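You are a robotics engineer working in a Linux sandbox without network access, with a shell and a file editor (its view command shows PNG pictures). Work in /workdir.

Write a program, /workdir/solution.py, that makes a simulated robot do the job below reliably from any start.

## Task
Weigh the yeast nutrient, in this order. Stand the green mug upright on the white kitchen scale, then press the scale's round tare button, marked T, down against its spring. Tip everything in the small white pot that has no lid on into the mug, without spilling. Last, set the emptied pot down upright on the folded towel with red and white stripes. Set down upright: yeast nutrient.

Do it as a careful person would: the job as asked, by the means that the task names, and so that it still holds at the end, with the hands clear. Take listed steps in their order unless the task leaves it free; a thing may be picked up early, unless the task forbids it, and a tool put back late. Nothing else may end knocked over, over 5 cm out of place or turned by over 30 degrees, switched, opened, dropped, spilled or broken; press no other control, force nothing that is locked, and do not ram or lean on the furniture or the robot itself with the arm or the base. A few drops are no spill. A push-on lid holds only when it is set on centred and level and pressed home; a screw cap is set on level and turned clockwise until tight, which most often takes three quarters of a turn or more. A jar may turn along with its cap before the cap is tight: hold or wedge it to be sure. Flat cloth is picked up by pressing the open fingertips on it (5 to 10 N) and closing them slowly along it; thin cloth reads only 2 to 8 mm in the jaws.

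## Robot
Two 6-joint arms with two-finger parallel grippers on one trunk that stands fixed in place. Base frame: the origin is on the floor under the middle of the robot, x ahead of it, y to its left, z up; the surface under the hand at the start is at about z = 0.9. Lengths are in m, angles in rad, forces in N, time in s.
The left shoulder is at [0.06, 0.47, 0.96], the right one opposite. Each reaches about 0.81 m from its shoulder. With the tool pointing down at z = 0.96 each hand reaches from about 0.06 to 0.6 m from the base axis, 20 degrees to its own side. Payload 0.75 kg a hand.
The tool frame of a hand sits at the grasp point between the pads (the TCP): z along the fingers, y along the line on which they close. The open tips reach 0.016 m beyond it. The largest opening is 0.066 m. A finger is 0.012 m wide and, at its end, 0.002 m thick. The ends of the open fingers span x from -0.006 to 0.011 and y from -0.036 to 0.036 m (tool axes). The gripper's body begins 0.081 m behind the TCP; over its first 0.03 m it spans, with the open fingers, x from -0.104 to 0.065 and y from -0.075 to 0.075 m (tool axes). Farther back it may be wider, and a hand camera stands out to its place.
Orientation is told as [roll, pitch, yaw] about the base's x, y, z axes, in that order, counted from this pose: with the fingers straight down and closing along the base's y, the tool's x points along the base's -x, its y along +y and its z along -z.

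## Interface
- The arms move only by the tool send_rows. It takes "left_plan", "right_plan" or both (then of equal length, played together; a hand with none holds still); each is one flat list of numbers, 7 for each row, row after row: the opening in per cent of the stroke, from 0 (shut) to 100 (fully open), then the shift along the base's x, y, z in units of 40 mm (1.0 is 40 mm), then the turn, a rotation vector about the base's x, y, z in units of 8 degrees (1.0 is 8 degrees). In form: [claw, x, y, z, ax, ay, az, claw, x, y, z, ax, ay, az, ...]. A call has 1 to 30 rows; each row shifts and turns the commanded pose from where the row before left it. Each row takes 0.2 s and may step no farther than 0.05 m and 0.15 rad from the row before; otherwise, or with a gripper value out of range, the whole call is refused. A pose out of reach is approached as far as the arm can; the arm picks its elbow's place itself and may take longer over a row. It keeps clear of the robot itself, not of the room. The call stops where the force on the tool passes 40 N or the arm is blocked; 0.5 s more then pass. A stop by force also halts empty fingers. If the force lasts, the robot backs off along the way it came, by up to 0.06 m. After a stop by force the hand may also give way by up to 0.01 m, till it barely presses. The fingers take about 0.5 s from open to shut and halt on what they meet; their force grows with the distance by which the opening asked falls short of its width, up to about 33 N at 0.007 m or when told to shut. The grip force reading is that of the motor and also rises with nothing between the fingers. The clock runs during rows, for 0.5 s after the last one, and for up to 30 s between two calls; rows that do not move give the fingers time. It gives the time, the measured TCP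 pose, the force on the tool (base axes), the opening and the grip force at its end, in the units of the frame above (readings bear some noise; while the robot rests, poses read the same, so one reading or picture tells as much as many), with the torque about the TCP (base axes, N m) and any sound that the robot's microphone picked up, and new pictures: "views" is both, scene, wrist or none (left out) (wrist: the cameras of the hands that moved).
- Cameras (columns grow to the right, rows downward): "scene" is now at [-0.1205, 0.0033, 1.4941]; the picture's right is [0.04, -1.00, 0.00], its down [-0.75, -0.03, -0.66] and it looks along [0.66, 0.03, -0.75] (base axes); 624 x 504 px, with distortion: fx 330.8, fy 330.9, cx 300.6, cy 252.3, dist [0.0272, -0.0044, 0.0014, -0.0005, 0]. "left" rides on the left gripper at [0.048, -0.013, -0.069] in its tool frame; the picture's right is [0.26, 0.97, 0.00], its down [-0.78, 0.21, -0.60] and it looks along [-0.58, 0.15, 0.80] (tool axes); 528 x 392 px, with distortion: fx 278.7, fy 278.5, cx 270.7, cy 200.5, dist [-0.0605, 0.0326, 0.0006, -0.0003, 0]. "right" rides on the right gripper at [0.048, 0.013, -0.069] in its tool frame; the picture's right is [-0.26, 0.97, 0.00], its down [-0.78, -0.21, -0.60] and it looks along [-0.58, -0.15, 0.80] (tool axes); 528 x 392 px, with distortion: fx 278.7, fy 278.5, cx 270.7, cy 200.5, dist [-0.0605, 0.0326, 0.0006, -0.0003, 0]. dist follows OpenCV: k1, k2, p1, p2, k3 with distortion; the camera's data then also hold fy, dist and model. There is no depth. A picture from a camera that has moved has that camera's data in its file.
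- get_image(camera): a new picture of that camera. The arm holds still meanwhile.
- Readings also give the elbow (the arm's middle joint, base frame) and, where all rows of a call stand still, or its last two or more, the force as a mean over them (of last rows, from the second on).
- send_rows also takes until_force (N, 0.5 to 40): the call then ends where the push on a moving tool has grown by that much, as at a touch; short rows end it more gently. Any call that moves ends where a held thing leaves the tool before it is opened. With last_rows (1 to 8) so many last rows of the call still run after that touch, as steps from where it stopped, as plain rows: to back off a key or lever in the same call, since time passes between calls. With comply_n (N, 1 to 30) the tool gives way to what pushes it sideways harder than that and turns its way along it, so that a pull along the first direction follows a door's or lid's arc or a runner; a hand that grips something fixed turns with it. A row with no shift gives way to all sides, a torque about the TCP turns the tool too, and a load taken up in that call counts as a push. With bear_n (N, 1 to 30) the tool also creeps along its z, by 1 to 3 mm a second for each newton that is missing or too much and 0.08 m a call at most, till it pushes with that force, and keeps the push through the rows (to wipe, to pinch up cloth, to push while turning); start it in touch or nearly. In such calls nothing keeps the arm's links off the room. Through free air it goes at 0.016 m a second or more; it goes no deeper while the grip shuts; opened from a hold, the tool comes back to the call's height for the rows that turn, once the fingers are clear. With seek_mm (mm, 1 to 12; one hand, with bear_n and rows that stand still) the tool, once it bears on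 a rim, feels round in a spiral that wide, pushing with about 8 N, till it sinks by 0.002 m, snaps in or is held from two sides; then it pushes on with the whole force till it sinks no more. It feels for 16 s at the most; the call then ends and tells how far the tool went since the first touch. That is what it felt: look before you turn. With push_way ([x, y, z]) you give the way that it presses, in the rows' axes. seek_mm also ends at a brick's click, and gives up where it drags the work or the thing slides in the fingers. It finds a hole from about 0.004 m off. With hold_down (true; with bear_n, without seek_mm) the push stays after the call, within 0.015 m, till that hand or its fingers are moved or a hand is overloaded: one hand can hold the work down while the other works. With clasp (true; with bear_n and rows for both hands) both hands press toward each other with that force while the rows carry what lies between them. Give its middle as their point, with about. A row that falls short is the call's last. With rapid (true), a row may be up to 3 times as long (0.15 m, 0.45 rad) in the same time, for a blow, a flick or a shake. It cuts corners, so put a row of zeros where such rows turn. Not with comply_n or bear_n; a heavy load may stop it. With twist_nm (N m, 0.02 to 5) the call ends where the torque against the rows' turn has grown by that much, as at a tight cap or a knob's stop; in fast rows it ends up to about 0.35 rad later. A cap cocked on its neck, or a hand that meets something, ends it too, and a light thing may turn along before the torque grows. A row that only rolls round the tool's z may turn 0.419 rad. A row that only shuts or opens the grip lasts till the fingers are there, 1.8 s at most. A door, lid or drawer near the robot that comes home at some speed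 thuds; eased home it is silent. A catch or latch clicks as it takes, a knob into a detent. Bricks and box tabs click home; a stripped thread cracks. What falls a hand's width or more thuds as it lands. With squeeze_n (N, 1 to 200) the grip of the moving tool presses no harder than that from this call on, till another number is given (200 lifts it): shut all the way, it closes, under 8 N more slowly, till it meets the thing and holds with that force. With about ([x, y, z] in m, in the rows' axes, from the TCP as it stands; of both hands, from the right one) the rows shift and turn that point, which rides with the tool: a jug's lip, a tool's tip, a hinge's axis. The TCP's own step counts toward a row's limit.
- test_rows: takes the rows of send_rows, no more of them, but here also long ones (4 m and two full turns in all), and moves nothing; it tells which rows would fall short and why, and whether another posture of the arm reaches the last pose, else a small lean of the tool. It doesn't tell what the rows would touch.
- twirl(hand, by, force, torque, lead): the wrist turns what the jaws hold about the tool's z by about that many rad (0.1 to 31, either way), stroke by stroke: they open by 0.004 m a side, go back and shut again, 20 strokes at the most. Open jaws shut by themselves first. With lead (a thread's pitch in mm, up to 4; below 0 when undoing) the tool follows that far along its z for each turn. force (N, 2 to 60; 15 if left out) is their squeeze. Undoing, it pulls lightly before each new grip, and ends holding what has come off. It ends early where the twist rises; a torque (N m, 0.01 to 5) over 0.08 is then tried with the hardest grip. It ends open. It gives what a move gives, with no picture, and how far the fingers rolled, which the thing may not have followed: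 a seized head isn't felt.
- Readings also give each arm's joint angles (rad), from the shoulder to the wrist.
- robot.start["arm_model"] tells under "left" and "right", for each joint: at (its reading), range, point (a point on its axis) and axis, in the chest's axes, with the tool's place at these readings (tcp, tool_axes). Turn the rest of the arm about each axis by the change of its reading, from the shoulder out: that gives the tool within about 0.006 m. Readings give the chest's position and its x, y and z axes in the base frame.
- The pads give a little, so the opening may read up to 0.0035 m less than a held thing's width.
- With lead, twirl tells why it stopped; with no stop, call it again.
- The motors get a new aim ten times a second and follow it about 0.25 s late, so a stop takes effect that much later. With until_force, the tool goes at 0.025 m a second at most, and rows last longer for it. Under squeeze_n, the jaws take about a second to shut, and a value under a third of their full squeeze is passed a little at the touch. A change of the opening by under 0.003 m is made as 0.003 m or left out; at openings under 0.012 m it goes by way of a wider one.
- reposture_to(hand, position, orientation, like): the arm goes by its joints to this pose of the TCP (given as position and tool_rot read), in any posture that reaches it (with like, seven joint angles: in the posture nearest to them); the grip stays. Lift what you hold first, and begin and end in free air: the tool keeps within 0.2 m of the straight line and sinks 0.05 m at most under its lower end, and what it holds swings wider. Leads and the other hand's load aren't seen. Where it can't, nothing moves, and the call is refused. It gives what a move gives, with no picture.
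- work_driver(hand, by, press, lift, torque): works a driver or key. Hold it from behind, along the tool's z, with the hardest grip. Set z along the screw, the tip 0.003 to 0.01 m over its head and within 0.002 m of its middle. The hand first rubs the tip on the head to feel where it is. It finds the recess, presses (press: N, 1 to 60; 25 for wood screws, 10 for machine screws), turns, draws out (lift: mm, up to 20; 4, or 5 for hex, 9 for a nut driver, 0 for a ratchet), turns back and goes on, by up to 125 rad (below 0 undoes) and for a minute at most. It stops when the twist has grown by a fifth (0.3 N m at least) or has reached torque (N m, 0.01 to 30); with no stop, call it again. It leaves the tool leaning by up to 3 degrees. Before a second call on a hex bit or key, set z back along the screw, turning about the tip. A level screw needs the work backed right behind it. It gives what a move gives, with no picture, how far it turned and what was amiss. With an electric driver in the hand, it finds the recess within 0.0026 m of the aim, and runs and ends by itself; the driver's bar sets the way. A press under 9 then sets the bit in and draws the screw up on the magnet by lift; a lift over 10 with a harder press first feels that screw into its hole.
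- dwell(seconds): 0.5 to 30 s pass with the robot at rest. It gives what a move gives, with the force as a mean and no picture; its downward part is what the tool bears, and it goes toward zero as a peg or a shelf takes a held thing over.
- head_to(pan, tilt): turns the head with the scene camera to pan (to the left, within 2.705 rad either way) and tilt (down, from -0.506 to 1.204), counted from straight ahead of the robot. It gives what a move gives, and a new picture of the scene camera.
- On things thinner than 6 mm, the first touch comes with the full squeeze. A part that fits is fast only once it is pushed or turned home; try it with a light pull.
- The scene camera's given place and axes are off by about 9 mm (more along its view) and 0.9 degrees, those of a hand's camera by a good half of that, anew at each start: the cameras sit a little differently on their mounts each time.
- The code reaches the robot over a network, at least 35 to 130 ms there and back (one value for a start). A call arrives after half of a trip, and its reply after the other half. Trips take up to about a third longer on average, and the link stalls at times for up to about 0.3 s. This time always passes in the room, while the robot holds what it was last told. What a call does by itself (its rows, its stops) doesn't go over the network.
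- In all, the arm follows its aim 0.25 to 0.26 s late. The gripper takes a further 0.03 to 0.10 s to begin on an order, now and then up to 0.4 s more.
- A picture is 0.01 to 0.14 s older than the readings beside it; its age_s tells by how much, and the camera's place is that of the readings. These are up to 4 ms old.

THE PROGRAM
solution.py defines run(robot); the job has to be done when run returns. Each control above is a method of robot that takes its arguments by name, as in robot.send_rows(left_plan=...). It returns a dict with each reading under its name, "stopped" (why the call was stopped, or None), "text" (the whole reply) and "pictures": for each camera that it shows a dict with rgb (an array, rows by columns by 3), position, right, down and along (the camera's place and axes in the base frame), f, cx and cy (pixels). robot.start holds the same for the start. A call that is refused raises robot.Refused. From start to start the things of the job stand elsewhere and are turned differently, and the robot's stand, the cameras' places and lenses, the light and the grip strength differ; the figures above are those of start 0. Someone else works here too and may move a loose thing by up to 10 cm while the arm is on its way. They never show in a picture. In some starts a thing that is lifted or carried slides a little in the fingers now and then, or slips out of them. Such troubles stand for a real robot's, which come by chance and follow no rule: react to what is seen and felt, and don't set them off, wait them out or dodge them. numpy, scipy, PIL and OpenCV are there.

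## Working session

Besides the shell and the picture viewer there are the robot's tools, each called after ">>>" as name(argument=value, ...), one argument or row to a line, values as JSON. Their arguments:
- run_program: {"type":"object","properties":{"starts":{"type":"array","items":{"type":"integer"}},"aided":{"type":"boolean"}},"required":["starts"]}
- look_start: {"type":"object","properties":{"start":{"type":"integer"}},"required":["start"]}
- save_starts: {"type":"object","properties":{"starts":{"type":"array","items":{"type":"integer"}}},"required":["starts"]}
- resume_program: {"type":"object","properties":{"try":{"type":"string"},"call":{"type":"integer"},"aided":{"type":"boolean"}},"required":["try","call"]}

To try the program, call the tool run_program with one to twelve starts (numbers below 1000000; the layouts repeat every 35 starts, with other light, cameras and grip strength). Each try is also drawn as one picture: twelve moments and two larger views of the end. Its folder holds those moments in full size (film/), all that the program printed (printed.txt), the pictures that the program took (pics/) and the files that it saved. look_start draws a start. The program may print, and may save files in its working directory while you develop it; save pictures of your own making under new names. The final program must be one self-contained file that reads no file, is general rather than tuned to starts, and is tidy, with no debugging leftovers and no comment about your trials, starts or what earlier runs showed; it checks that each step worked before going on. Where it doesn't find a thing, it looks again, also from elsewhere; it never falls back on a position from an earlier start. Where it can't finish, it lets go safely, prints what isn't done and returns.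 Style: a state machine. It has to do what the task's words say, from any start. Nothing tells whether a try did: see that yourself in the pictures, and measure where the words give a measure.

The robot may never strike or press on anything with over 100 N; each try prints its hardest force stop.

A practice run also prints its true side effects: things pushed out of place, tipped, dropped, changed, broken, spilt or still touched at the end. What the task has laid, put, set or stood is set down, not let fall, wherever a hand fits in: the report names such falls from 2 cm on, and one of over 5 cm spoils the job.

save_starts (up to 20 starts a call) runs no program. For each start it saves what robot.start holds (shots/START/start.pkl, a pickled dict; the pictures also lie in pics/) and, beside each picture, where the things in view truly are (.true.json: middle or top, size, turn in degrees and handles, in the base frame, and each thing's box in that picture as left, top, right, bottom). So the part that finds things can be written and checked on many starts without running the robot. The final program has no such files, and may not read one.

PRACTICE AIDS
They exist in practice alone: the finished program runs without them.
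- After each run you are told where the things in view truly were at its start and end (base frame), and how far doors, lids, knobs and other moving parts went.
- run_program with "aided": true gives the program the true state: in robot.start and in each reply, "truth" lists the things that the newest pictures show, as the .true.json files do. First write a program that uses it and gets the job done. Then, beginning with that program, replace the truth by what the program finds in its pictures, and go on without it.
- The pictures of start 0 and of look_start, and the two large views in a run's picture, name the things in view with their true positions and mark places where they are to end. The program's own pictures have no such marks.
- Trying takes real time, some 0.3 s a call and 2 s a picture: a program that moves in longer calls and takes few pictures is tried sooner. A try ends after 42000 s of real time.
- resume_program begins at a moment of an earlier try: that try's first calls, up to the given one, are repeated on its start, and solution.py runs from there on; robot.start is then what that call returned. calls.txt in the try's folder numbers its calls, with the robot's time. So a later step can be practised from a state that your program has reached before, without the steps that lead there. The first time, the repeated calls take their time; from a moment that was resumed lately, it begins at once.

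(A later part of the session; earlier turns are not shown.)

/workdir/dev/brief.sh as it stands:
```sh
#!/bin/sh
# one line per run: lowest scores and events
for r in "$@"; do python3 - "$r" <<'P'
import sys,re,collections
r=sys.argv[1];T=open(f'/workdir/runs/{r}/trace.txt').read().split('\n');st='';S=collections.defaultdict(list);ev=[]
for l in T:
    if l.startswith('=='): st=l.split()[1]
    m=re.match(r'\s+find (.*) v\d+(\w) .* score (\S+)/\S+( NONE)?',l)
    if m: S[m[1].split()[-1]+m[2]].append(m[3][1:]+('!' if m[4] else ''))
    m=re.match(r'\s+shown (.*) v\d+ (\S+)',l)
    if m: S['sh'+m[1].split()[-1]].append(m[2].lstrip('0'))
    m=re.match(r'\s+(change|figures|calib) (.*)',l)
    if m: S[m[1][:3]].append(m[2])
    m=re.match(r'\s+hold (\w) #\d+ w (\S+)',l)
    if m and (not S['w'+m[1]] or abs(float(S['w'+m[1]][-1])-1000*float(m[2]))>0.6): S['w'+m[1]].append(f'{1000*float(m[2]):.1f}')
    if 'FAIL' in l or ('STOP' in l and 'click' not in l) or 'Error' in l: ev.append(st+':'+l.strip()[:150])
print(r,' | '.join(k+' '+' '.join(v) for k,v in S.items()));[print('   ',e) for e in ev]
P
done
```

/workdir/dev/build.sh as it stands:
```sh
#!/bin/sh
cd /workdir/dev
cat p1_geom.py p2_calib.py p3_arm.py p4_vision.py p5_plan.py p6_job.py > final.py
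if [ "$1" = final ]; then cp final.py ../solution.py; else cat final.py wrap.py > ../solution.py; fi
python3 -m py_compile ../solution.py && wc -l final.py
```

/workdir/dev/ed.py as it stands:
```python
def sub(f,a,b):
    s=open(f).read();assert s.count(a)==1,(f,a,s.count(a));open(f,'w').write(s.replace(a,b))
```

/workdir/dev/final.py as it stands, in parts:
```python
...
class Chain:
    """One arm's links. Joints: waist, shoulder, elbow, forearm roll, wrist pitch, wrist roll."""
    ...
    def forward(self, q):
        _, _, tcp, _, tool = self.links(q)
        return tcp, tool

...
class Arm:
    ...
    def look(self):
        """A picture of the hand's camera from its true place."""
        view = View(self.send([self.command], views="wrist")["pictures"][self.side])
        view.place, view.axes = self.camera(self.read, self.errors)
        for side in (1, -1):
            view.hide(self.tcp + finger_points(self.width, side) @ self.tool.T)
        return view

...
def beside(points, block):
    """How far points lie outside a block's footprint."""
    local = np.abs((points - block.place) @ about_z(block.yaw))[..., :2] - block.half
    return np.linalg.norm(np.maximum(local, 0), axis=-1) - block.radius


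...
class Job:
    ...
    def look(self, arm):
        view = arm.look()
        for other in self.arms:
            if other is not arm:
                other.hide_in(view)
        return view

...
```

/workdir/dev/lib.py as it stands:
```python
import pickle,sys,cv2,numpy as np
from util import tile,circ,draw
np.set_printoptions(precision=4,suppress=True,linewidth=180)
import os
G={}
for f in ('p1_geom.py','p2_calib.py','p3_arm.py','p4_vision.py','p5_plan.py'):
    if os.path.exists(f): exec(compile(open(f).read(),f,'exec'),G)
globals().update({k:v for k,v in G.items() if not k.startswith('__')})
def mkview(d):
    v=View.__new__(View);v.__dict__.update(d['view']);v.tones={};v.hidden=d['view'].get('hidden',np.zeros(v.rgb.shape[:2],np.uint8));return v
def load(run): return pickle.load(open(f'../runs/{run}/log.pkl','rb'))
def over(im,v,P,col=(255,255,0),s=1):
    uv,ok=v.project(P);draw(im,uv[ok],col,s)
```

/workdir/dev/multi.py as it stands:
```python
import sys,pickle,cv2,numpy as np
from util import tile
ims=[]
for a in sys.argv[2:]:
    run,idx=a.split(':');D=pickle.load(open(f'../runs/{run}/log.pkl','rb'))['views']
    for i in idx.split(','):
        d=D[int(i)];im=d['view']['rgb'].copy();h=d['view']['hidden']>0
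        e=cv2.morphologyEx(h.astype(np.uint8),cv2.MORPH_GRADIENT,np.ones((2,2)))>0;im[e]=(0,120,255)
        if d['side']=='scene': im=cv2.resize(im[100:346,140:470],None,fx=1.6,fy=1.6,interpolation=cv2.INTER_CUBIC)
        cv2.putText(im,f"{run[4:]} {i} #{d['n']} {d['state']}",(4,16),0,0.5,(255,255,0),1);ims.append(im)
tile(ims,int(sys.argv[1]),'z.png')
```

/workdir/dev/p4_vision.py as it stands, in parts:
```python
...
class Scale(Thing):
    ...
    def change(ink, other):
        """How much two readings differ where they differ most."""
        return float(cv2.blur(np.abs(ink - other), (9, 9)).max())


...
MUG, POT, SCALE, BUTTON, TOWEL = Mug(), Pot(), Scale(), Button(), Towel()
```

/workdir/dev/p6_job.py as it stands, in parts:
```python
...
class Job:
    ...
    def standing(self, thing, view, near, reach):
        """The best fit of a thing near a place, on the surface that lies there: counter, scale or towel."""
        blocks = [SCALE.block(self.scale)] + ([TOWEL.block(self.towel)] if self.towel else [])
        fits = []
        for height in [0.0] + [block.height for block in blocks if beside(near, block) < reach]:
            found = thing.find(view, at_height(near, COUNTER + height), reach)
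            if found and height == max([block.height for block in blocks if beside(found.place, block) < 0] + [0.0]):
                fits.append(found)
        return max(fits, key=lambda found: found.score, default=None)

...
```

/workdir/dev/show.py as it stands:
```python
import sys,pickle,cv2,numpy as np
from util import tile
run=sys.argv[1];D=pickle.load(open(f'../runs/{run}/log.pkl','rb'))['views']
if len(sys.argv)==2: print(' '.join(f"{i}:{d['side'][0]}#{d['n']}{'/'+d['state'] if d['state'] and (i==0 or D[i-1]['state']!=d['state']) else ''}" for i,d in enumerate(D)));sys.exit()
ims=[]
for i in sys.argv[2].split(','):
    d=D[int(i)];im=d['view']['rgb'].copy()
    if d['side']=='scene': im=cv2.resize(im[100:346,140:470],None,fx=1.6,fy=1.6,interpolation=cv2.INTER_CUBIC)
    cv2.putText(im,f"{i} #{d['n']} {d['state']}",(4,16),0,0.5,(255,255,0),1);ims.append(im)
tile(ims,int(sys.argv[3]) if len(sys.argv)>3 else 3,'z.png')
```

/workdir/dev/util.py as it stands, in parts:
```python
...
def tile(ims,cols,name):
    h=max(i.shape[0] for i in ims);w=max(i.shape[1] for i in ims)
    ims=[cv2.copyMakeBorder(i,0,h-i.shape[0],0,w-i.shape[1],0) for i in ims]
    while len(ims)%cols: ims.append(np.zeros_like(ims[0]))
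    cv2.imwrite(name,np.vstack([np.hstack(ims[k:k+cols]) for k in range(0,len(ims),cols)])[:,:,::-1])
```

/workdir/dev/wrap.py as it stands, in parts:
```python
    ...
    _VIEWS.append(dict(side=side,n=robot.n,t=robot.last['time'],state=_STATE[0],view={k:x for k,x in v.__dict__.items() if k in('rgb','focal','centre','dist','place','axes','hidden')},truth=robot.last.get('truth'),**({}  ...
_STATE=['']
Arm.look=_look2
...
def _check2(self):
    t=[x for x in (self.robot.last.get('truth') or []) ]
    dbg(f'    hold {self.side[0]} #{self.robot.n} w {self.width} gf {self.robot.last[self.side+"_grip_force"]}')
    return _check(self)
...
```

>>> run_program(
  starts=[4,6,7,9,13,19],
  aided=true,
)

```text
start 4: the program ran to its end; ended at 283 s after 119 calls; force stops 0; side effects: none; picture: runs/013_start4/film.png
truly, at the start (base frame, m): mug middle [0.44, 0.21, 0.947], turned -157.0 degrees; kitchen scale pan top [0.448, 0.05, 0.918], turned -90.0 degrees; kitchen scale tare button middle [0.344, -0.005, 0.919], slid to -0.0 (shut 0.0, open 0.002); yeast nutrient pot middle [0.283, -0.111, 0.93], turned 84.0 degrees; folded tea towel middle [0.474, -0.287, 0.908], turned 86.0 degrees; tea towel middle [0.45, 0.482, 0.903], its own corners [[0.275, 0.584, 0.901], [0.278, 0.579, 0.903], [0.284, 0.581, 0.904], [0.289, 0.581, 0.906]], 26% lying open; induction plate heat dial middle [0.619, -0.5, 0.937], turned to 210.0 degrees (shut 210.0, open 0.0)
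truly, at the end (base frame, m): mug middle [0.426, 0.046, 0.965], turned -168.0 degrees; kitchen scale pan top [0.448, 0.05, 0.918], turned -90.0 degrees; kitchen scale tare button middle [0.344, -0.005, 0.919], slid to -0.0 (shut 0.0, open 0.002); yeast nutrient pot middle [0.474, -0.275, 0.947], turned 50.0 degrees; folded tea towel middle [0.474, -0.287, 0.908], turned 86.0 degrees; tea towel middle [0.45, 0.482, 0.903], its own corners [[0.275, 0.584, 0.901], [0.278, 0.579, 0.903], [0.284, 0.581, 0.904], [0.289, 0.581, 0.906]], 26% lying open; induction plate heat dial middle [0.619, -0.5, 0.937], turned to 210.0 degrees (shut 210.0, open 0.0); measuring jug middle [0.7, 0.365, 0.972], turned -90.0 degrees
truly, parts that move: kitchen scale tare button slides from 0 (shut) to 2 (open) mm: -0 at the start, -0 to 2 on the way, -0 at the end; induction plate heat dial turns from 210 (shut) to 0 (open) degrees: 210 at the start, 210 to 210 on the way, 210 at the end; kettle switch turns from 0 (shut) to 14 (open) degrees: 0 at the start, 0 to 0 on the way, 0 at the end; kettle lid turns from 0 (shut) to 82 (open) degrees: -0 at the start, -0 to -0 on the way, -0 at the end; narrow top drawer slides from 0 (shut) to 420 (open) mm: 0 at the start, 0 to 0 on the way, 0 at the end; narrow middle drawer slides from 0 (shut) to 420 (open) mm: 0 at the start, 0 to 0 on the way, 0 at the end
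Done.

start 6: the program ran to its end; ended at 960 s after 485 calls; force stops 0; side effects: none; picture: runs/013_start6/film.png
truly, at the start (base frame, m): mug middle [0.475, 0.229, 0.947], turned -167.0 degrees; kitchen scale pan top [0.448, 0.05, 0.918], turned -90.0 degrees; kitchen scale tare button middle [0.344, -0.005, 0.919], slid to -0.0 (shut 0.0, open 0.002); yeast nutrient pot middle [0.263, -0.084, 0.93], turned -26.0 degrees; folded tea towel middle [0.54, -0.16, 0.908], turned -90.0 degrees; tea towel middle [0.45, 0.482, 0.903], its own corners [[0.275, 0.584, 0.901], [0.278, 0.579, 0.903], [0.284, 0.581, 0.904], [0.289, 0.581, 0.906]], 26% lying open; induction plate heat dial middle [0.619, -0.5, 0.937], turned to 210.0 degrees (shut 210.0, open 0.0)
truly, at the end (base frame, m): mug middle [0.434, 0.042, 0.965], turned -171.0 degrees; kitchen scale pan top [0.448, 0.05, 0.918], turned -90.0 degrees; kitchen scale tare button middle [0.344, -0.005, 0.919], slid to -0.0 (shut 0.0, open 0.002); yeast nutrient pot middle [0.533, -0.153, 0.947], turned -60.0 degrees; folded tea towel middle [0.54, -0.16, 0.908], turned -90.0 degrees; tea towel middle [0.45, 0.482, 0.903], its own corners [[0.275, 0.584, 0.901], [0.278, 0.579, 0.903], [0.284, 0.581, 0.904], [0.289, 0.581, 0.906]], 26% lying open; induction plate heat dial middle [0.619, -0.5, 0.937], turned to 210.0 degrees (shut 210.0, open 0.0)
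truly, parts that move: kitchen scale tare button slides from 0 (shut) to 2 (open) mm: -0 at the start, -0 to 2 on the way, -0 at the end; induction plate heat dial turns from 210 (shut) to 0 (open) degrees: 210 at the start, 210 to 210 on the way, 210 at the end; kettle switch turns from 0 (shut) to 14 (open) degrees: 0 at the start, 0 to 0 on the way, 0 at the end; kettle lid turns from 0 (shut) to 82 (open) degrees: -0 at the start, -0 to -0 on the way, -0 at the end; narrow top drawer slides from 0 (shut) to 420 (open) mm: 0 at the start, 0 to 0 on the way, 0 at the end; narrow middle drawer slides from 0 (shut) to 420 (open) mm: 0 at the start, 0 to 0 on the way, 0 at the end
review: no upright open white pot is to be seen
take_pot: no upright open white pot is to be seen
take_pot: no upright open white pot is to be seen
take_pot: no upright open white pot is to be seen
take_pot: no upright open white pot is to be seen
take_pot: no upright open white pot is to be seen
take_pot: no upright open white pot is to be seen
take_pot: no upright open white pot is to be seen
Not done: set the pot down on the striped towel

start 7: the program ran to its end; ended at 289 s after 120 calls; force stops 0; side effects: none; picture: runs/013_start7/film.png
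truly, at the start (base frame, m): mug middle [0.41, 0.278, 0.947], turned 86.0 degrees; kitchen scale pan top [0.448, 0.1, 0.918], turned -90.0 degrees; kitchen scale tare button middle [0.344, 0.045, 0.919], slid to -0.0 (shut 0.0, open 0.002); yeast nutrient pot middle [0.314, -0.172, 0.93], turned -156.0 degrees; folded tea towel middle [0.485, -0.217, 0.908], turned 72.0 degrees; tea towel middle [0.45, 0.532, 0.903], its own corners [[0.275, 0.634, 0.901], [0.278, 0.629, 0.903], [0.284, 0.631, 0.904], [0.289, 0.631, 0.906]], 26% lying open; induction plate heat dial middle [0.619, -0.45, 0.937], turned to 210.0 degrees (shut 210.0, open 0.0); measuring jug middle [0.7, 0.415, 0.972], turned -90.0 degrees
truly, at the end (base frame, m): mug middle [0.45, 0.119, 0.965], turned 72.0 degrees; kitchen scale tare button middle [0.344, 0.045, 0.919], slid to -0.0 (shut 0.0, open 0.002); yeast nutrient pot middle [0.473, -0.224, 0.947], turned -175.0 degrees; folded tea towel middle [0.487, -0.216, 0.908], turned 72.0 degrees; tea towel middle [0.45, 0.532, 0.903], its own corners [[0.275, 0.634, 0.901], [0.278, 0.629, 0.903], [0.284, 0.631, 0.904], [0.289, 0.631, 0.906]], 26% lying open; induction plate heat dial middle [0.619, -0.45, 0.937], turned to 210.0 degrees (shut 210.0, open 0.0); measuring jug middle [0.7, 0.415, 0.972], turned -90.0 degrees
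truly, parts that move: kitchen scale tare button slides from 0 (shut) to 2 (open) mm: -0 at the start, -0 to 2 on the way, -0 at the end; induction plate heat dial turns from 210 (shut) to 0 (open) degrees: 210 at the start, 210 to 210 on the way, 210 at the end; kettle switch turns from 0 (shut) to 14 (open) degrees: 0 at the start, 0 to 0 on the way, 0 at the end; kettle lid turns from 0 (shut) to 82 (open) degrees: -0 at the start, -0 to -0 on the way, -0 at the end; narrow top drawer slides from 0 (shut) to 420 (open) mm: 0 at the start, 0 to 0 on the way, 0 at the end; narrow middle drawer slides from 0 (shut) to 420 (open) mm: 0 at the start, 0 to 0 on the way, 0 at the end
Done.

start 9: the program ran to its end; ended at 287 s after 124 calls; force stops 0; side effects: none; picture: runs/013_start9/film.png
truly, at the start (base frame, m): mug middle [0.404, 0.217, 0.947], turned -35.0 degrees; kitchen scale pan top [0.448, 0.0, 0.918], turned -90.0 degrees; kitchen scale tare button middle [0.344, -0.055, 0.919], slid to -0.0 (shut 0.0, open 0.002); yeast nutrient pot middle [0.31, -0.14, 0.93], turned -152.0 degrees; folded tea towel middle [0.54, -0.21, 0.908], turned -90.0 degrees; tea towel middle [0.45, 0.432, 0.903], its own corners [[0.275, 0.534, 0.901], [0.278, 0.529, 0.903], [0.284, 0.531, 0.904], [0.289, 0.531, 0.906]], 26% lying open; induction plate heat dial middle [0.619, -0.55, 0.937], turned to 210.0 degrees (shut 210.0, open 0.0)
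truly, at the end (base frame, m): mug middle [0.459, -0.017, 0.965], turned -61.0 degrees; kitchen scale pan top [0.448, 0.0, 0.918], turned -90.0 degrees; kitchen scale tare button middle [0.344, -0.055, 0.919], slid to -0.0 (shut 0.0, open 0.002); yeast nutrient pot middle [0.54, -0.202, 0.947], turned -175.0 degrees; folded tea towel middle [0.54, -0.21, 0.908], turned -90.0 degrees; tea towel middle [0.45, 0.432, 0.903], its own corners [[0.275, 0.534, 0.901], [0.278, 0.529, 0.903], [0.284, 0.531, 0.904], [0.289, 0.531, 0.906]], 26% lying open; induction plate heat dial middle [0.619, -0.55, 0.937], turned to 210.0 degrees (shut 210.0, open 0.0)
truly, parts that move: kitchen scale tare button slides from 0 (shut) to 2 (open) mm: -0 at the start, -0 to 2 on the way, -0 at the end; induction plate heat dial turns from 210 (shut) to 0 (open) degrees: 210 at the start, 210 to 210 on the way, 210 at the end; kettle switch turns from 0 (shut) to 14 (open) degrees: 0 at the start, 0 to 0 on the way, 0 at the end; kettle lid turns from 0 (shut) to 82 (open) degrees: -0 at the start, -0 to -0 on the way, -0 at the end; narrow top drawer slides from 0 (shut) to 420 (open) mm: 0 at the start, 0 to 0 on the way, 0 at the end; narrow middle drawer slides from 0 (shut) to 420 (open) mm: 0 at the start, 0 to 0 on the way, 0 at the end
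Done.

start 13: the program ran to its end; ended at 306 s after 130 calls; force stops 0; side effects: none; picture: runs/013_start13/film.png
truly, at the start (base frame, m): mug middle [0.603, 0.188, 0.947], turned -41.0 degrees; kitchen scale pan top [0.548, 0.0, 0.918], turned -90.0 degrees; kitchen scale tare button middle [0.444, -0.055, 0.919], slid to -0.0 (shut 0.0, open 0.002); yeast nutrient pot middle [0.401, -0.251, 0.93], turned -33.0 degrees; folded tea towel middle [0.591, -0.248, 0.908], turned -76.0 degrees; tea towel middle [0.55, 0.432, 0.903], its own corners [[0.375, 0.534, 0.901], [0.378, 0.529, 0.903], [0.384, 0.531, 0.904], [0.389, 0.531, 0.906]], 26% lying open
truly, at the end (base frame, m): mug middle [0.557, -0.014, 0.965], turned -64.0 degrees; kitchen scale pan top [0.548, 0.0, 0.918], turned -90.0 degrees; kitchen scale tare button middle [0.444, -0.055, 0.919], slid to -0.0 (shut 0.0, open 0.002); yeast nutrient pot middle [0.587, -0.239, 0.947], turned -42.0 degrees; folded tea towel middle [0.591, -0.248, 0.908], turned -75.0 degrees; tea towel middle [0.55, 0.432, 0.903], its own corners [[0.375, 0.534, 0.901], [0.378, 0.529, 0.903], [0.384, 0.531, 0.904], [0.389, 0.531, 0.906]], 26% lying open
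truly, parts that move: kitchen scale tare button slides from 0 (shut) to 2 (open) mm: -0 at the start, -0 to 2 on the way, -0 at the end; narrow top drawer slides from 0 (shut) to 420 (open) mm: 0 at the start, 0 to 0 on the way, 0 at the end; induction plate heat dial turns from 210 (shut) to 0 (open) degrees: 210 at the start, 210 to 210 on the way, 210 at the end; kettle switch turns from 0 (shut) to 14 (open) degrees: 0 at the start, 0 to 0 on the way, 0 at the end; kettle lid turns from 0 (shut) to 82 (open) degrees: -0 at the start, -0 to -0 on the way, -0 at the end; narrow middle drawer slides from 0 (shut) to 420 (open) mm: 0 at the start, 0 to 0 on the way, 0 at the end
Done.

start 19: the program ran to its end; ended at 278 s after 121 calls; force stops 0; side effects: none; picture: runs/013_start19/film.png
truly, at the start (base frame, m): mug middle [0.399, 0.218, 0.947], turned 32.0 degrees; kitchen scale pan top [0.448, 0.0, 0.918], turned -90.0 degrees; kitchen scale tare button middle [0.344, -0.055, 0.919], slid to -0.0 (shut 0.0, open 0.002); yeast nutrient pot middle [0.383, -0.29, 0.93], turned -132.0 degrees; folded tea towel middle [0.54, -0.21, 0.908], turned -90.0 degrees; tea towel middle [0.45, 0.432, 0.903], its own corners [[0.275, 0.534, 0.901], [0.278, 0.529, 0.903], [0.284, 0.531, 0.904], [0.289, 0.531, 0.906]], 26% lying open; induction plate heat dial middle [0.619, -0.55, 0.937], turned to 210.0 degrees (shut 210.0, open 0.0)
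truly, at the end (base frame, m): mug middle [0.461, 0.007, 0.965], turned 17.0 degrees; kitchen scale tare button middle [0.344, -0.055, 0.919], slid to -0.0 (shut 0.0, open 0.002); yeast nutrient pot middle [0.547, -0.206, 0.947], turned -126.0 degrees; folded tea towel middle [0.54, -0.21, 0.908], turned -90.0 degrees; tea towel middle [0.45, 0.432, 0.903], its own corners [[0.275, 0.534, 0.901], [0.278, 0.529, 0.903], [0.284, 0.531, 0.904], [0.289, 0.531, 0.906]], 26% lying open; induction plate heat dial middle [0.619, -0.55, 0.937], turned to 210.0 degrees (shut 210.0, open 0.0)
truly, parts that move: kitchen scale tare button slides from 0 (shut) to 2 (open) mm: -0 at the start, -0 to 2 on the way, -0 at the end; induction plate heat dial turns from 210 (shut) to 0 (open) degrees: 210 at the start, 210 to 210 on the way, 210 at the end; kettle switch turns from 0 (shut) to 14 (open) degrees: 0 at the start, 0 to 0 on the way, 0 at the end; kettle lid turns from 0 (shut) to 82 (open) degrees: -0 at the start, -0 to -0 on the way, -0 at the end; narrow top drawer slides from 0 (shut) to 420 (open) mm: 0 at the start, 0 to 0 on the way, 0 at the end; narrow middle drawer slides from 0 (shut) to 420 (open) mm: 0 at the start, 0 to 0 on the way, 0 at the end
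Done.
```

```bash
cd /workdir/dev; ./brief.sh 013_start4 013_start7 013_start9 013_start13 013_start19; sed -n '/== review/,$p' ../runs/013_start6/trace.txt | grep -v " line " | head -30 | cut -c1-140; python3 show.py 013_start6 | grep -o "[0-9]*:s#[0-9]*/review.\{100\}"
```

```text
013_start4 cal 0.0002 27 [5, 5] | scales .78 .79 .72 | scalel .74 .68 | mugl .67 .64 .64 .65 .61 .63 | shmug .51 .76 | wl 4.5 | potr .95 .95 .77 .77 .86 | buttonr .96 .95 | fig 1 28.5 | towels .66 .53 .61 | shpot .47 .58 | wr 45.8 | cha 0.06 0.81
013_start7 cal 0.0002 31 [5, 5] | scales .76 .76 .77 | scalel .73 .66 | mugl .67 .69 .71 .74 .70 .72 | shmug .62 .69 | wl 5.6 | potr .95 .96 .60 .66 .80 | buttonr .94 .94 | fig 1 29.0 | towels .55 .71 .52 | shpot .84 .45 | wr 45.5 44.2 43.4 | cha 0.05 0.79
013_start9 cal 0.0002 30 [5, 5] | scales .81 .81 .79 | scalel .76 .67 | mugl .76 .72 .69 .66 .65 .68 | shmug .67 .70 | wl 5.9 | potr .94 .93 .78 .72 .86 | buttonr .93 .94 | fig 1 29.0 | towels .63 .66 .59 | shpot .49 .44 | wr 45.9 | cha 0.37 0.74
013_start13 cal 0.00022 28 [5, 5] | scales .79 .79 .74 | scalel .73 .67 | mugl .77 .77 .71 .70 .68 .71 | shmug .69 .53 | wl 9.3 | potr .93 .29! .28! .93 .63 .62 .90 .29! .31! .68 .89 | buttonr .94 .94 | fig 1 28.5 | towels .67 .62 .58 | shpot .40 .43 | wr 45.7 | cha 0.26 0.81
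013_start19 cal 0.00019 30 [5, 5] | scales .80 .80 .77 | scalel .79 .69 | mugl .73 .76 .69 .71 .66 .69 | shmug .70 .74 | wl 5.8 | potr .94 .95 .57 .69 .85 | buttonr .95 .96 | fig 1 28.5 | towels .60 .57 .56 | shpot .36 .37 | wr 45.9 | cha 0.3 0.8
== review #109 t=251.4
    find striped towel v36s [ 0.535 -0.15   0.9  ] yaw 0 d [  55. -150.] score 0.61/0.25
    find open white pot v38r [ 0.5475 -0.142   0.9   ] yaw 0 d [ 0. 15.] score 0.61/0.28
    find open white pot v38r [ 0.538  -0.1455  0.917 ] yaw 0 d [-9.5 11.5] score 0.87/0.36
    find open white pot v39r [ 0.5225 -0.0035  0.9   ] yaw 0 d [17.5  8.5] score 0.30/0.23 NONE
    find open white pot v39r [0.51   0.0185 0.918 ] yaw 0 d [ 5.  30.5] score 0.36/0.33 NONE
    find open white pot v41r [ 0.5465 -0.141   0.9   ] yaw 0 d [-1. 16.] score 0.62/0.30
    find open white pot v41r [ 0.538  -0.1445  0.917 ] yaw 0 d [-9.5 12.5] score 0.87/0.31
    find open white pot v42r [0.521  0.0315 0.9   ] yaw 0 d [16.  43.5] score 0.37/0.25 NONE
    find open white pot v42r [0.5085 0.0145 0.918 ] yaw 0 d [ 3.5 26.5] score 0.38/0.35 NONE
    find open white pot v45r [0.3465 0.0285 0.9   ] yaw 0 d [-36.5 -29. ] score 0.30/0.30 NONE
    find open white pot v45r [0.347 0.1   0.918] yaw 0 d [-36.   42.5] score 0.46/0.27
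    find open white pot v46r [0.429  0.1165 0.9   ] yaw 0 d [16.5  7. ] score 0.30/0.27 NONE
    find open white pot v46r [0.4085 0.1015 0.918 ] yaw 0 d [-4. -8.] score 0.28/0.26 NONE
    find open white pot v48r [ 0.544 -0.139  0.9  ] yaw 0 d [-17.5  35. ] score 0.63/0.21
    find open white pot v48r [ 0.5365 -0.1455  0.917 ] yaw 0 d [-25.   28.5] score 0.75/0.23
    find open white pot v49r [ 0.6035 -0.1665  0.9   ] yaw 0 d [3.5 2.5] score 0.33/0.31 NONE
    find open white pot v49r [ 0.5925 -0.172   0.917 ] yaw 0 d [-7.5 -3. ] score 0.28/0.26 NONE
    find open white pot v51r [ 0.549  -0.1425  0.9   ] yaw 0 d [-6.5 -8.5] score 0.57/0.30
    find open white pot v51r [ 0.5375 -0.146   0.917 ] yaw 0 d [-18. -12.] score 0.77/0.25
    find open white pot v52r [ 0.581 -0.309  0.9  ] yaw 0 d [39.  27.5] score 0.26/0.25 NONE
    find open white pot v54r [ 0.5495 -0.1425  0.9   ] yaw 0 d [ 0.5 -8. ] score 0.58/0.27
    find open white pot v54r [ 0.5385 -0.1455  0.917 ] yaw 0 d [-10.5 -11. ] score 0.83/0.27
    find open white pot v55r [ 0.3845 -0.0625  0.9   ] yaw 0 d [13.5 14. ] score 0.27/0.21 NONE
    find open white pot v57r [ 0.4425 -0.154   0.9   ] yaw 0 d [-42.5 -15. ] score 0.20/0.19 NONE
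    find open white pot v57r [ 0.518  -0.1385  0.917 ] yaw 0 d [33.   0.5] score 0.25/0.15 NONE
    find open white pot v58r [0.3495 0.1135 0.9   ] yaw 0 d [-36.    5.5] score 0.28/0.20 NONE
    find open white pot v58r [0.346  0.0975 0.918 ] yaw 0 d [-39.5 -10.5] score 0.31/0.29 NONE
  FAIL no upright open white pot is to be seen
== clear_hands #159 t=346.6
36:s#112/review 37:s#113 38:r#115 39:r#117 40:s#120 41:r#122 42:r#124 43:l#126 44:l#128 45:r#130 46:r#132 47:l#134 
```

```bash
cd /workdir/dev; python3 - <<'E'
from ed import sub
sub('p6_job.py','beside(found.place, block) < 0] + [0.0])','beside(found.place, block) <= 0] + [0.0])')
E
cat > inhand.py <<'E'
from lib import *
for run in sys.argv[1:]:
    D=load(run);S=D['start'];print(run)
    err={d['side']:d['errors'] for d in D['views'] if 'errors' in d}
    ch={s:Chain(s,S) for s in('left','right')};last={}
    for r in D['log']:
        for side,name in(('left','mug'),('right','yeast nutrient pot')):
            if side+'_joint angles' not in r: continue
            last[side]=r
        tr=r.get('truth')
        if not tr: continue
        for side,name in(('left','mug'),('right','yeast nutrient pot')):
            q=last[side];w=q[side+'_grip_width']
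            if q[side+'_grip_force']<8 or w<0.002: continue
            tcp,tool=ch[side].forward(np.array(q[side+'_joint angles'])[Chain.USED]+err[side][:6])
            for t in tr:
                if t.get('name')==name and (r['call']=='get_image' or r['args'].get('views')): print('  ',r['n'],side,w,((np.array(t['middle'])-tcp)@tool*1000).round(1),{k:v for k,v in t.items() if k in('turn_deg','tilt_deg','size')})
E
python3 - <<'E'
import pickle
D=pickle.load(open('/workdir/runs/013_start7/log.pkl','rb'))
r=[r for r in D['log'] if r.get('truth')][-8];print(r['n'],r['call'],str(r['truth'])[:900])
E
python3 inhand.py 013_start7 013_start4; grep -E "hold r|== " ../runs/013_start7/trace.txt | tail -18
```

```text
113 get_image [{'name': 'mug', 'centre': [0.45, 0.119, 0.965], 'size': [0.116, 0.078, 0.095], 'yaw': 72.0, 'tilt': 0, 'foot_top_z': [0.918, 1.013], 'handles': [[0.466, 0.17, 0.973]]}, {'name': 'kitchen scale pan', 'top': [0.448, 0.1, 0.918], 'size': [0.146, 0.14], 'yaw': -90.0}, {'name': 'kitchen scale tare button', 'centre': [0.344, 0.045, 0.919], 'handles': [[0.344, 0.045, 0.921]], 'moves': 'slides', 'axis': [0.0, 0.0, -1.0], 'now': -0.0, 'shut_open': [0.0, 0.002]}, {'name': 'yeast nutrient pot', 'centre': [0.473, -0.224, 0.947], 'size': [0.048, 0.048, 0.06], 'yaw': -175.0, 'tilt': 0, 'foot_top_z': [0.917, 0.977]}, {'name': 'folded tea towel', 'centre': [0.487, -0.216, 0.908], 'size': [0.158, 0.164, 0.017], 'yaw': 72.0, 'tilt': 0, 'foot_top_z': [0.899, 0.917]}, {'name': 'tea towel', 'centre': [0.45, 0.532, 0.903], 'corners': [[0.623, 0.426, 0.901], [0.606, 0.653, 0.902], [0.275, 0.634, 0.901], [0.29
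013_start7
== stand_mug #41 t=103.2
== tare #54 t=127.7
== take_pot #69 t=154.3
    hold r #82 w 0.0455 gf 13.5
    hold r #83 w 0.0455 gf 13.7
== pour #83 t=184.4
    hold r #85 w 0.0442 gf 11.2
    hold r #91 w 0.0434 gf 14.3
    hold r #96 w 0.0432 gf 14.0
== stand_pot #96 t=234.6
    hold r #99 w 0.0432 gf 14.1
    hold r #101 w 0.0432 gf 14.2
    hold r #102 w 0.0432 gf 14.6
    hold r #103 w 0.0432 gf 14.4
    hold r #104 w 0.0432 gf 14.3
    hold r #105 w 0.0432 gf 13.7
== review #109 t=263.1
== clear_hands #119 t=285.2Traceback (most recent call last):
  File "/workdir/dev/inhand.py", line 17, in <module>
    if t.get('name')==name and (r['call']=='get_image' or r['args'].get('views')): print('  ',r['n'],side,w,((np.array(t['middle'])-tcp)@tool*1000).round(1),{k:v for k,v in t.items() if k in('turn_deg','tilt_deg','size')})
                                                                                                                       ~^^^^^^^^^^
KeyError: 'middle'
```

```bash
cd /workdir/dev; sed -i "s/t\['middle'\]/t['centre']/; s/{k:v for k,v in t.items() if k in('turn_deg','tilt_deg','size')}/'tilt',t['tilt'],'z',t['foot_top_z']/" inhand.py; python3 inhand.py 013_start7 013_start4 013_start13; grep -E "^  #(8[0-9]|9[0-9]|10[0-9]) " ../runs/013_start7/trace.txt | cut -c1-170; python3 - <<'E'
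from lib import *
ims=[]
for r in ('013_start9','013_start13','013_start19','013_start7','012_start2'):
    I=load(r)['ink'];I=(I+[np.zeros_like(I[0])]*5)[:5]
    ims+=[cv2.resize(np.repeat((255-255*i[::-1,::-1]).astype(np.uint8)[...,None],3,2),None,fx=2.5,fy=2.5) for i in I]
tile(ims,5,'z1.png')
E
python3 multi.py 3 013_start7:28,29,30,31,32,33
```

```text
013_start7
   43 left 0.0055 [18.3 45.6 27.2] tilt 3 z [0.927, 1.028]
   86 right 0.0442 [ 8.6 -2.9 -7.3] tilt 14 z [1.021, 1.095]
   91 right 0.0434 [ 6.1  3.  -9.4] tilt 160 z [1.103, 1.179]
   94 right 0.0434 [ 5.2  3.9 -9.2] tilt 160 z [1.104, 1.179]
   100 right 0.0432 [  9.6  -4.7 -10.1] tilt 5 z [0.942, 1.006]
013_start4
   43 left 0.0045 [ 18.8 -53.4  23.1] tilt 1 z [0.934, 1.032]
   86 right 0.0458 [ 8.  -3.4 -1.8] tilt 12 z [1.018, 1.089]
   91 right 0.0458 [ 2.3  3.3 -0.6] tilt 157 z [1.096, 1.178]
   94 right 0.0458 [ 3.3  3.8 -1.7] tilt 157 z [1.098, 1.18]
   100 right 0.0458 [ 8.5 -4.9 -0.8] tilt 4 z [0.934, 0.999]
013_start13
   44 left 0.0089 [26.1 31.9 34.6] tilt 1 z [0.935, 1.031]
   89 right 0.0457 [ 3.   5.4 -1.8] tilt 11 z [1.023, 1.094]
   94 right 0.0457 [ 2.3 -5.3 -2.1] tilt 158 z [1.099, 1.181]
   97 right 0.0457 [ 2.7 -6.3 -2.2] tilt 158 z [1.099, 1.18]
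   103 right 0.0457 [ 3.7  4.3 -4.1] tilt 0 z [0.943, 1.003]
  #80 t=178.6 r line [ 0.318 -0.168  0.932] err [-0.   1.2 -0.4] rot 0.0 F [-7.2, -10.1, 2.3] w 0.0657 q [ 1.1  -0.04  2.46 -1.94  0.56  2.34]
  #83 t=184.4 r line [ 0.3183 -0.1662  0.9623] err [ 0.7 -0.1 -0.5] rot 0.0 F [-0.7, 1.7, -10.8] w 0.0455 q [ 1.09 -0.13  2.42 -1.74  0.52  2.11]
  #84 t=187.3 r line [ 0.319  -0.1664  1.061 ] err [ 0.1 -0.4  0. ] rot 0.0 F [2.7, 0.7, -10.6] w 0.0455 q [ 1.09 -0.32  2.22 -1.06  0.6   1.34]
  #85 t=193.2 r line [0.468  0.0876 1.061 ] err [-0.7 -0.2 -0.1] rot 0.4 F [-12.8, -24.1, -5.6] w 0.0442 q [ 1.03  0.64  0.97 -0.68  0.64  0.6 ]
  #98 t=244.3 r line [ 0.485  -0.22    1.0614] err [ 0.8  1.  -0.5] rot 0.1 F [10.9, 9.7, -0.1] w 0.0432 q [ 0.7  -0.01  1.91 -1.    0.56  1.25]
  #99 t=247.0 r line [ 0.485 -0.22   0.974] err [0.5 0.1 2.8] rot 0.3 F [0.5, 2.1, 6.2] w 0.0432 q [ 0.69  0.11  2.07 -1.54  0.46  1.84]
  #101 t=248.6 r line [ 0.485 -0.22   0.964] err [ 0.6 -0.1 -0.1] rot 0.2 F [2.6, 1.1, 5.7] w 0.0432 q [ 0.69  0.13  2.08 -1.61  0.46  1.92]
  #102 t=250.3 r line [ 0.485 -0.22   0.958] err [0.5 0.8 0.3] rot 0.3 F [2.4, -0.4, 5.5] w 0.0432 q [ 0.7   0.15  2.08 -1.65  0.47  1.96]
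  #103 t=251.9 r line [ 0.485 -0.22   0.954] err [-0.5  0.2 -0.4] rot 0.3 F [0.8, -0.7, 5.6] w 0.0432 q [ 0.7   0.15  2.09 -1.68  0.47  2.  ]
  #104 t=253.6 r line [ 0.485 -0.22   0.95 ] err [-0.3  0.4 -0.6] rot 0.3 F [0.8, -0.7, 5.3] w 0.0432 q [ 0.7   0.16  2.1  -1.72  0.47  2.04]
  #105 t=255.2 r line [ 0.485 -0.22   0.946] err [0.2 0.1 3.3] rot 0.5 F [-0.2, -2.0, 8.7] w 0.0432 q [ 0.7   0.17  2.1  -1.74  0.48  2.06]
  #106 t=257.1 r line [ 0.485 -0.22   0.942] err [0.8 2.3 7.2] rot 1.2 F [1.0, 0.2, 11.0] w 0.0432 q [ 0.7   0.17  2.1  -1.78  0.48  2.1 ]
  #109 t=263.1 r line [ 0.431  -0.2285  0.9825] err [-0.5  0.  -1.6] rot 0.0 F [12.2, 9.9, -4.0] w 0.066 q [ 0.8  -0.03  2.24 -1.59  0.55  1.95]
```

View /workdir/dev/z.png

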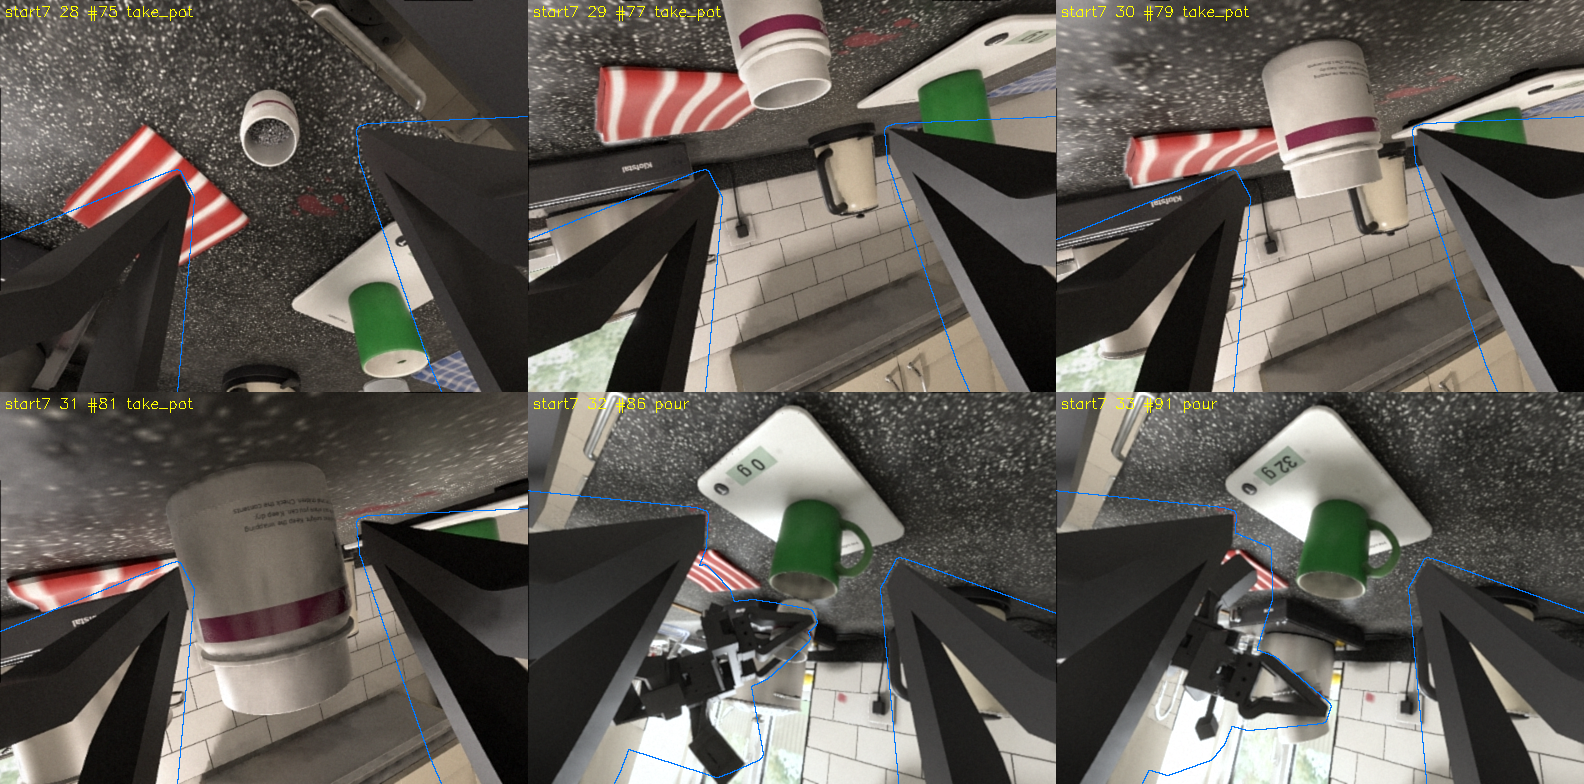

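View /workdir/dev/z1.png

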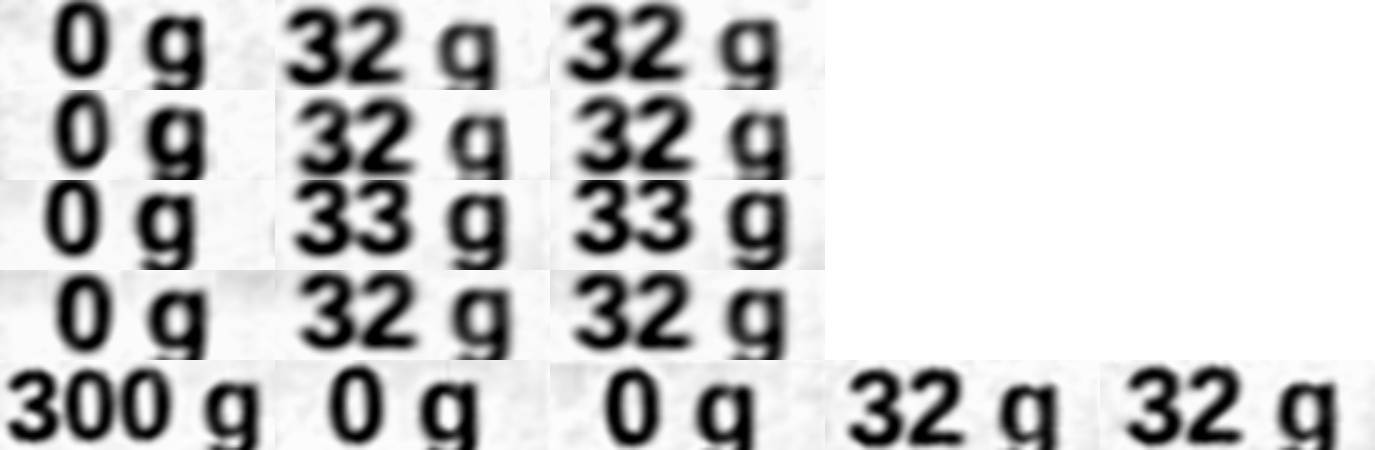

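```bash
cd /workdir/dev; python3 - <<'E'
from ed import sub
sub('p4_vision.py','''        """How much two readings differ where they differ most."""
        return float(cv2.blur(np.abs(ink - other), (9, 9)).max())''','''        """How much two readings differ where they differ most, once they are laid on each other."""
        scores = cv2.matchTemplate(ink, other[4:-4, 4:-4], cv2.TM_SQDIFF)
        row, column = np.unravel_index(scores.argmin(), scores.shape)
        aligned = np.roll(ink, (4 - row, 4 - column), (0, 1))
        return float(cv2.blur(np.abs(aligned - other)[4:-4, 4:-4], (7, 7)).max())''')
sub('wrap.py','''    t=[x for x in (self.robot.last.get('truth') or []) ]
''','''    import sys
    if INHAND and sys._getframe(1).f_code.co_name!='lower': self.look()
''')
sub('wrap.py',"_STATE=['']","_STATE=[''];INHAND=True")
E
python3 - <<'E'
from lib import *
I={r:load(r)['ink'] for r in ('013_start9','013_start13','013_start19','013_start7')}
for r,i in I.items(): print(r,round(SCALE.change(i[1],i[2]),2),round(SCALE.change(i[2],i[0]),2),[round(SCALE.change(i[2],j[2]),2) for j in I.values()],[round(SCALE.change(i[0],j[0]),2) for j in I.values()])
E
./build.sh
```

```text
013_start9 0.12 0.84 [0.0, 0.18, 0.65, 0.16] [0.0, 0.19, 0.14, 0.13]
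013_start13 0.08 0.89 [0.19, 0.0, 0.66, 0.16] [0.23, 0.0, 0.29, 0.17]
013_start19 0.07 0.88 [0.65, 0.66, 0.0, 0.65] [0.14, 0.22, 0.0, 0.24]
013_start7 0.05 0.89 [0.16, 0.21, 0.65, 0.0] [0.11, 0.21, 0.2, 0.0]
1224 final.py
```

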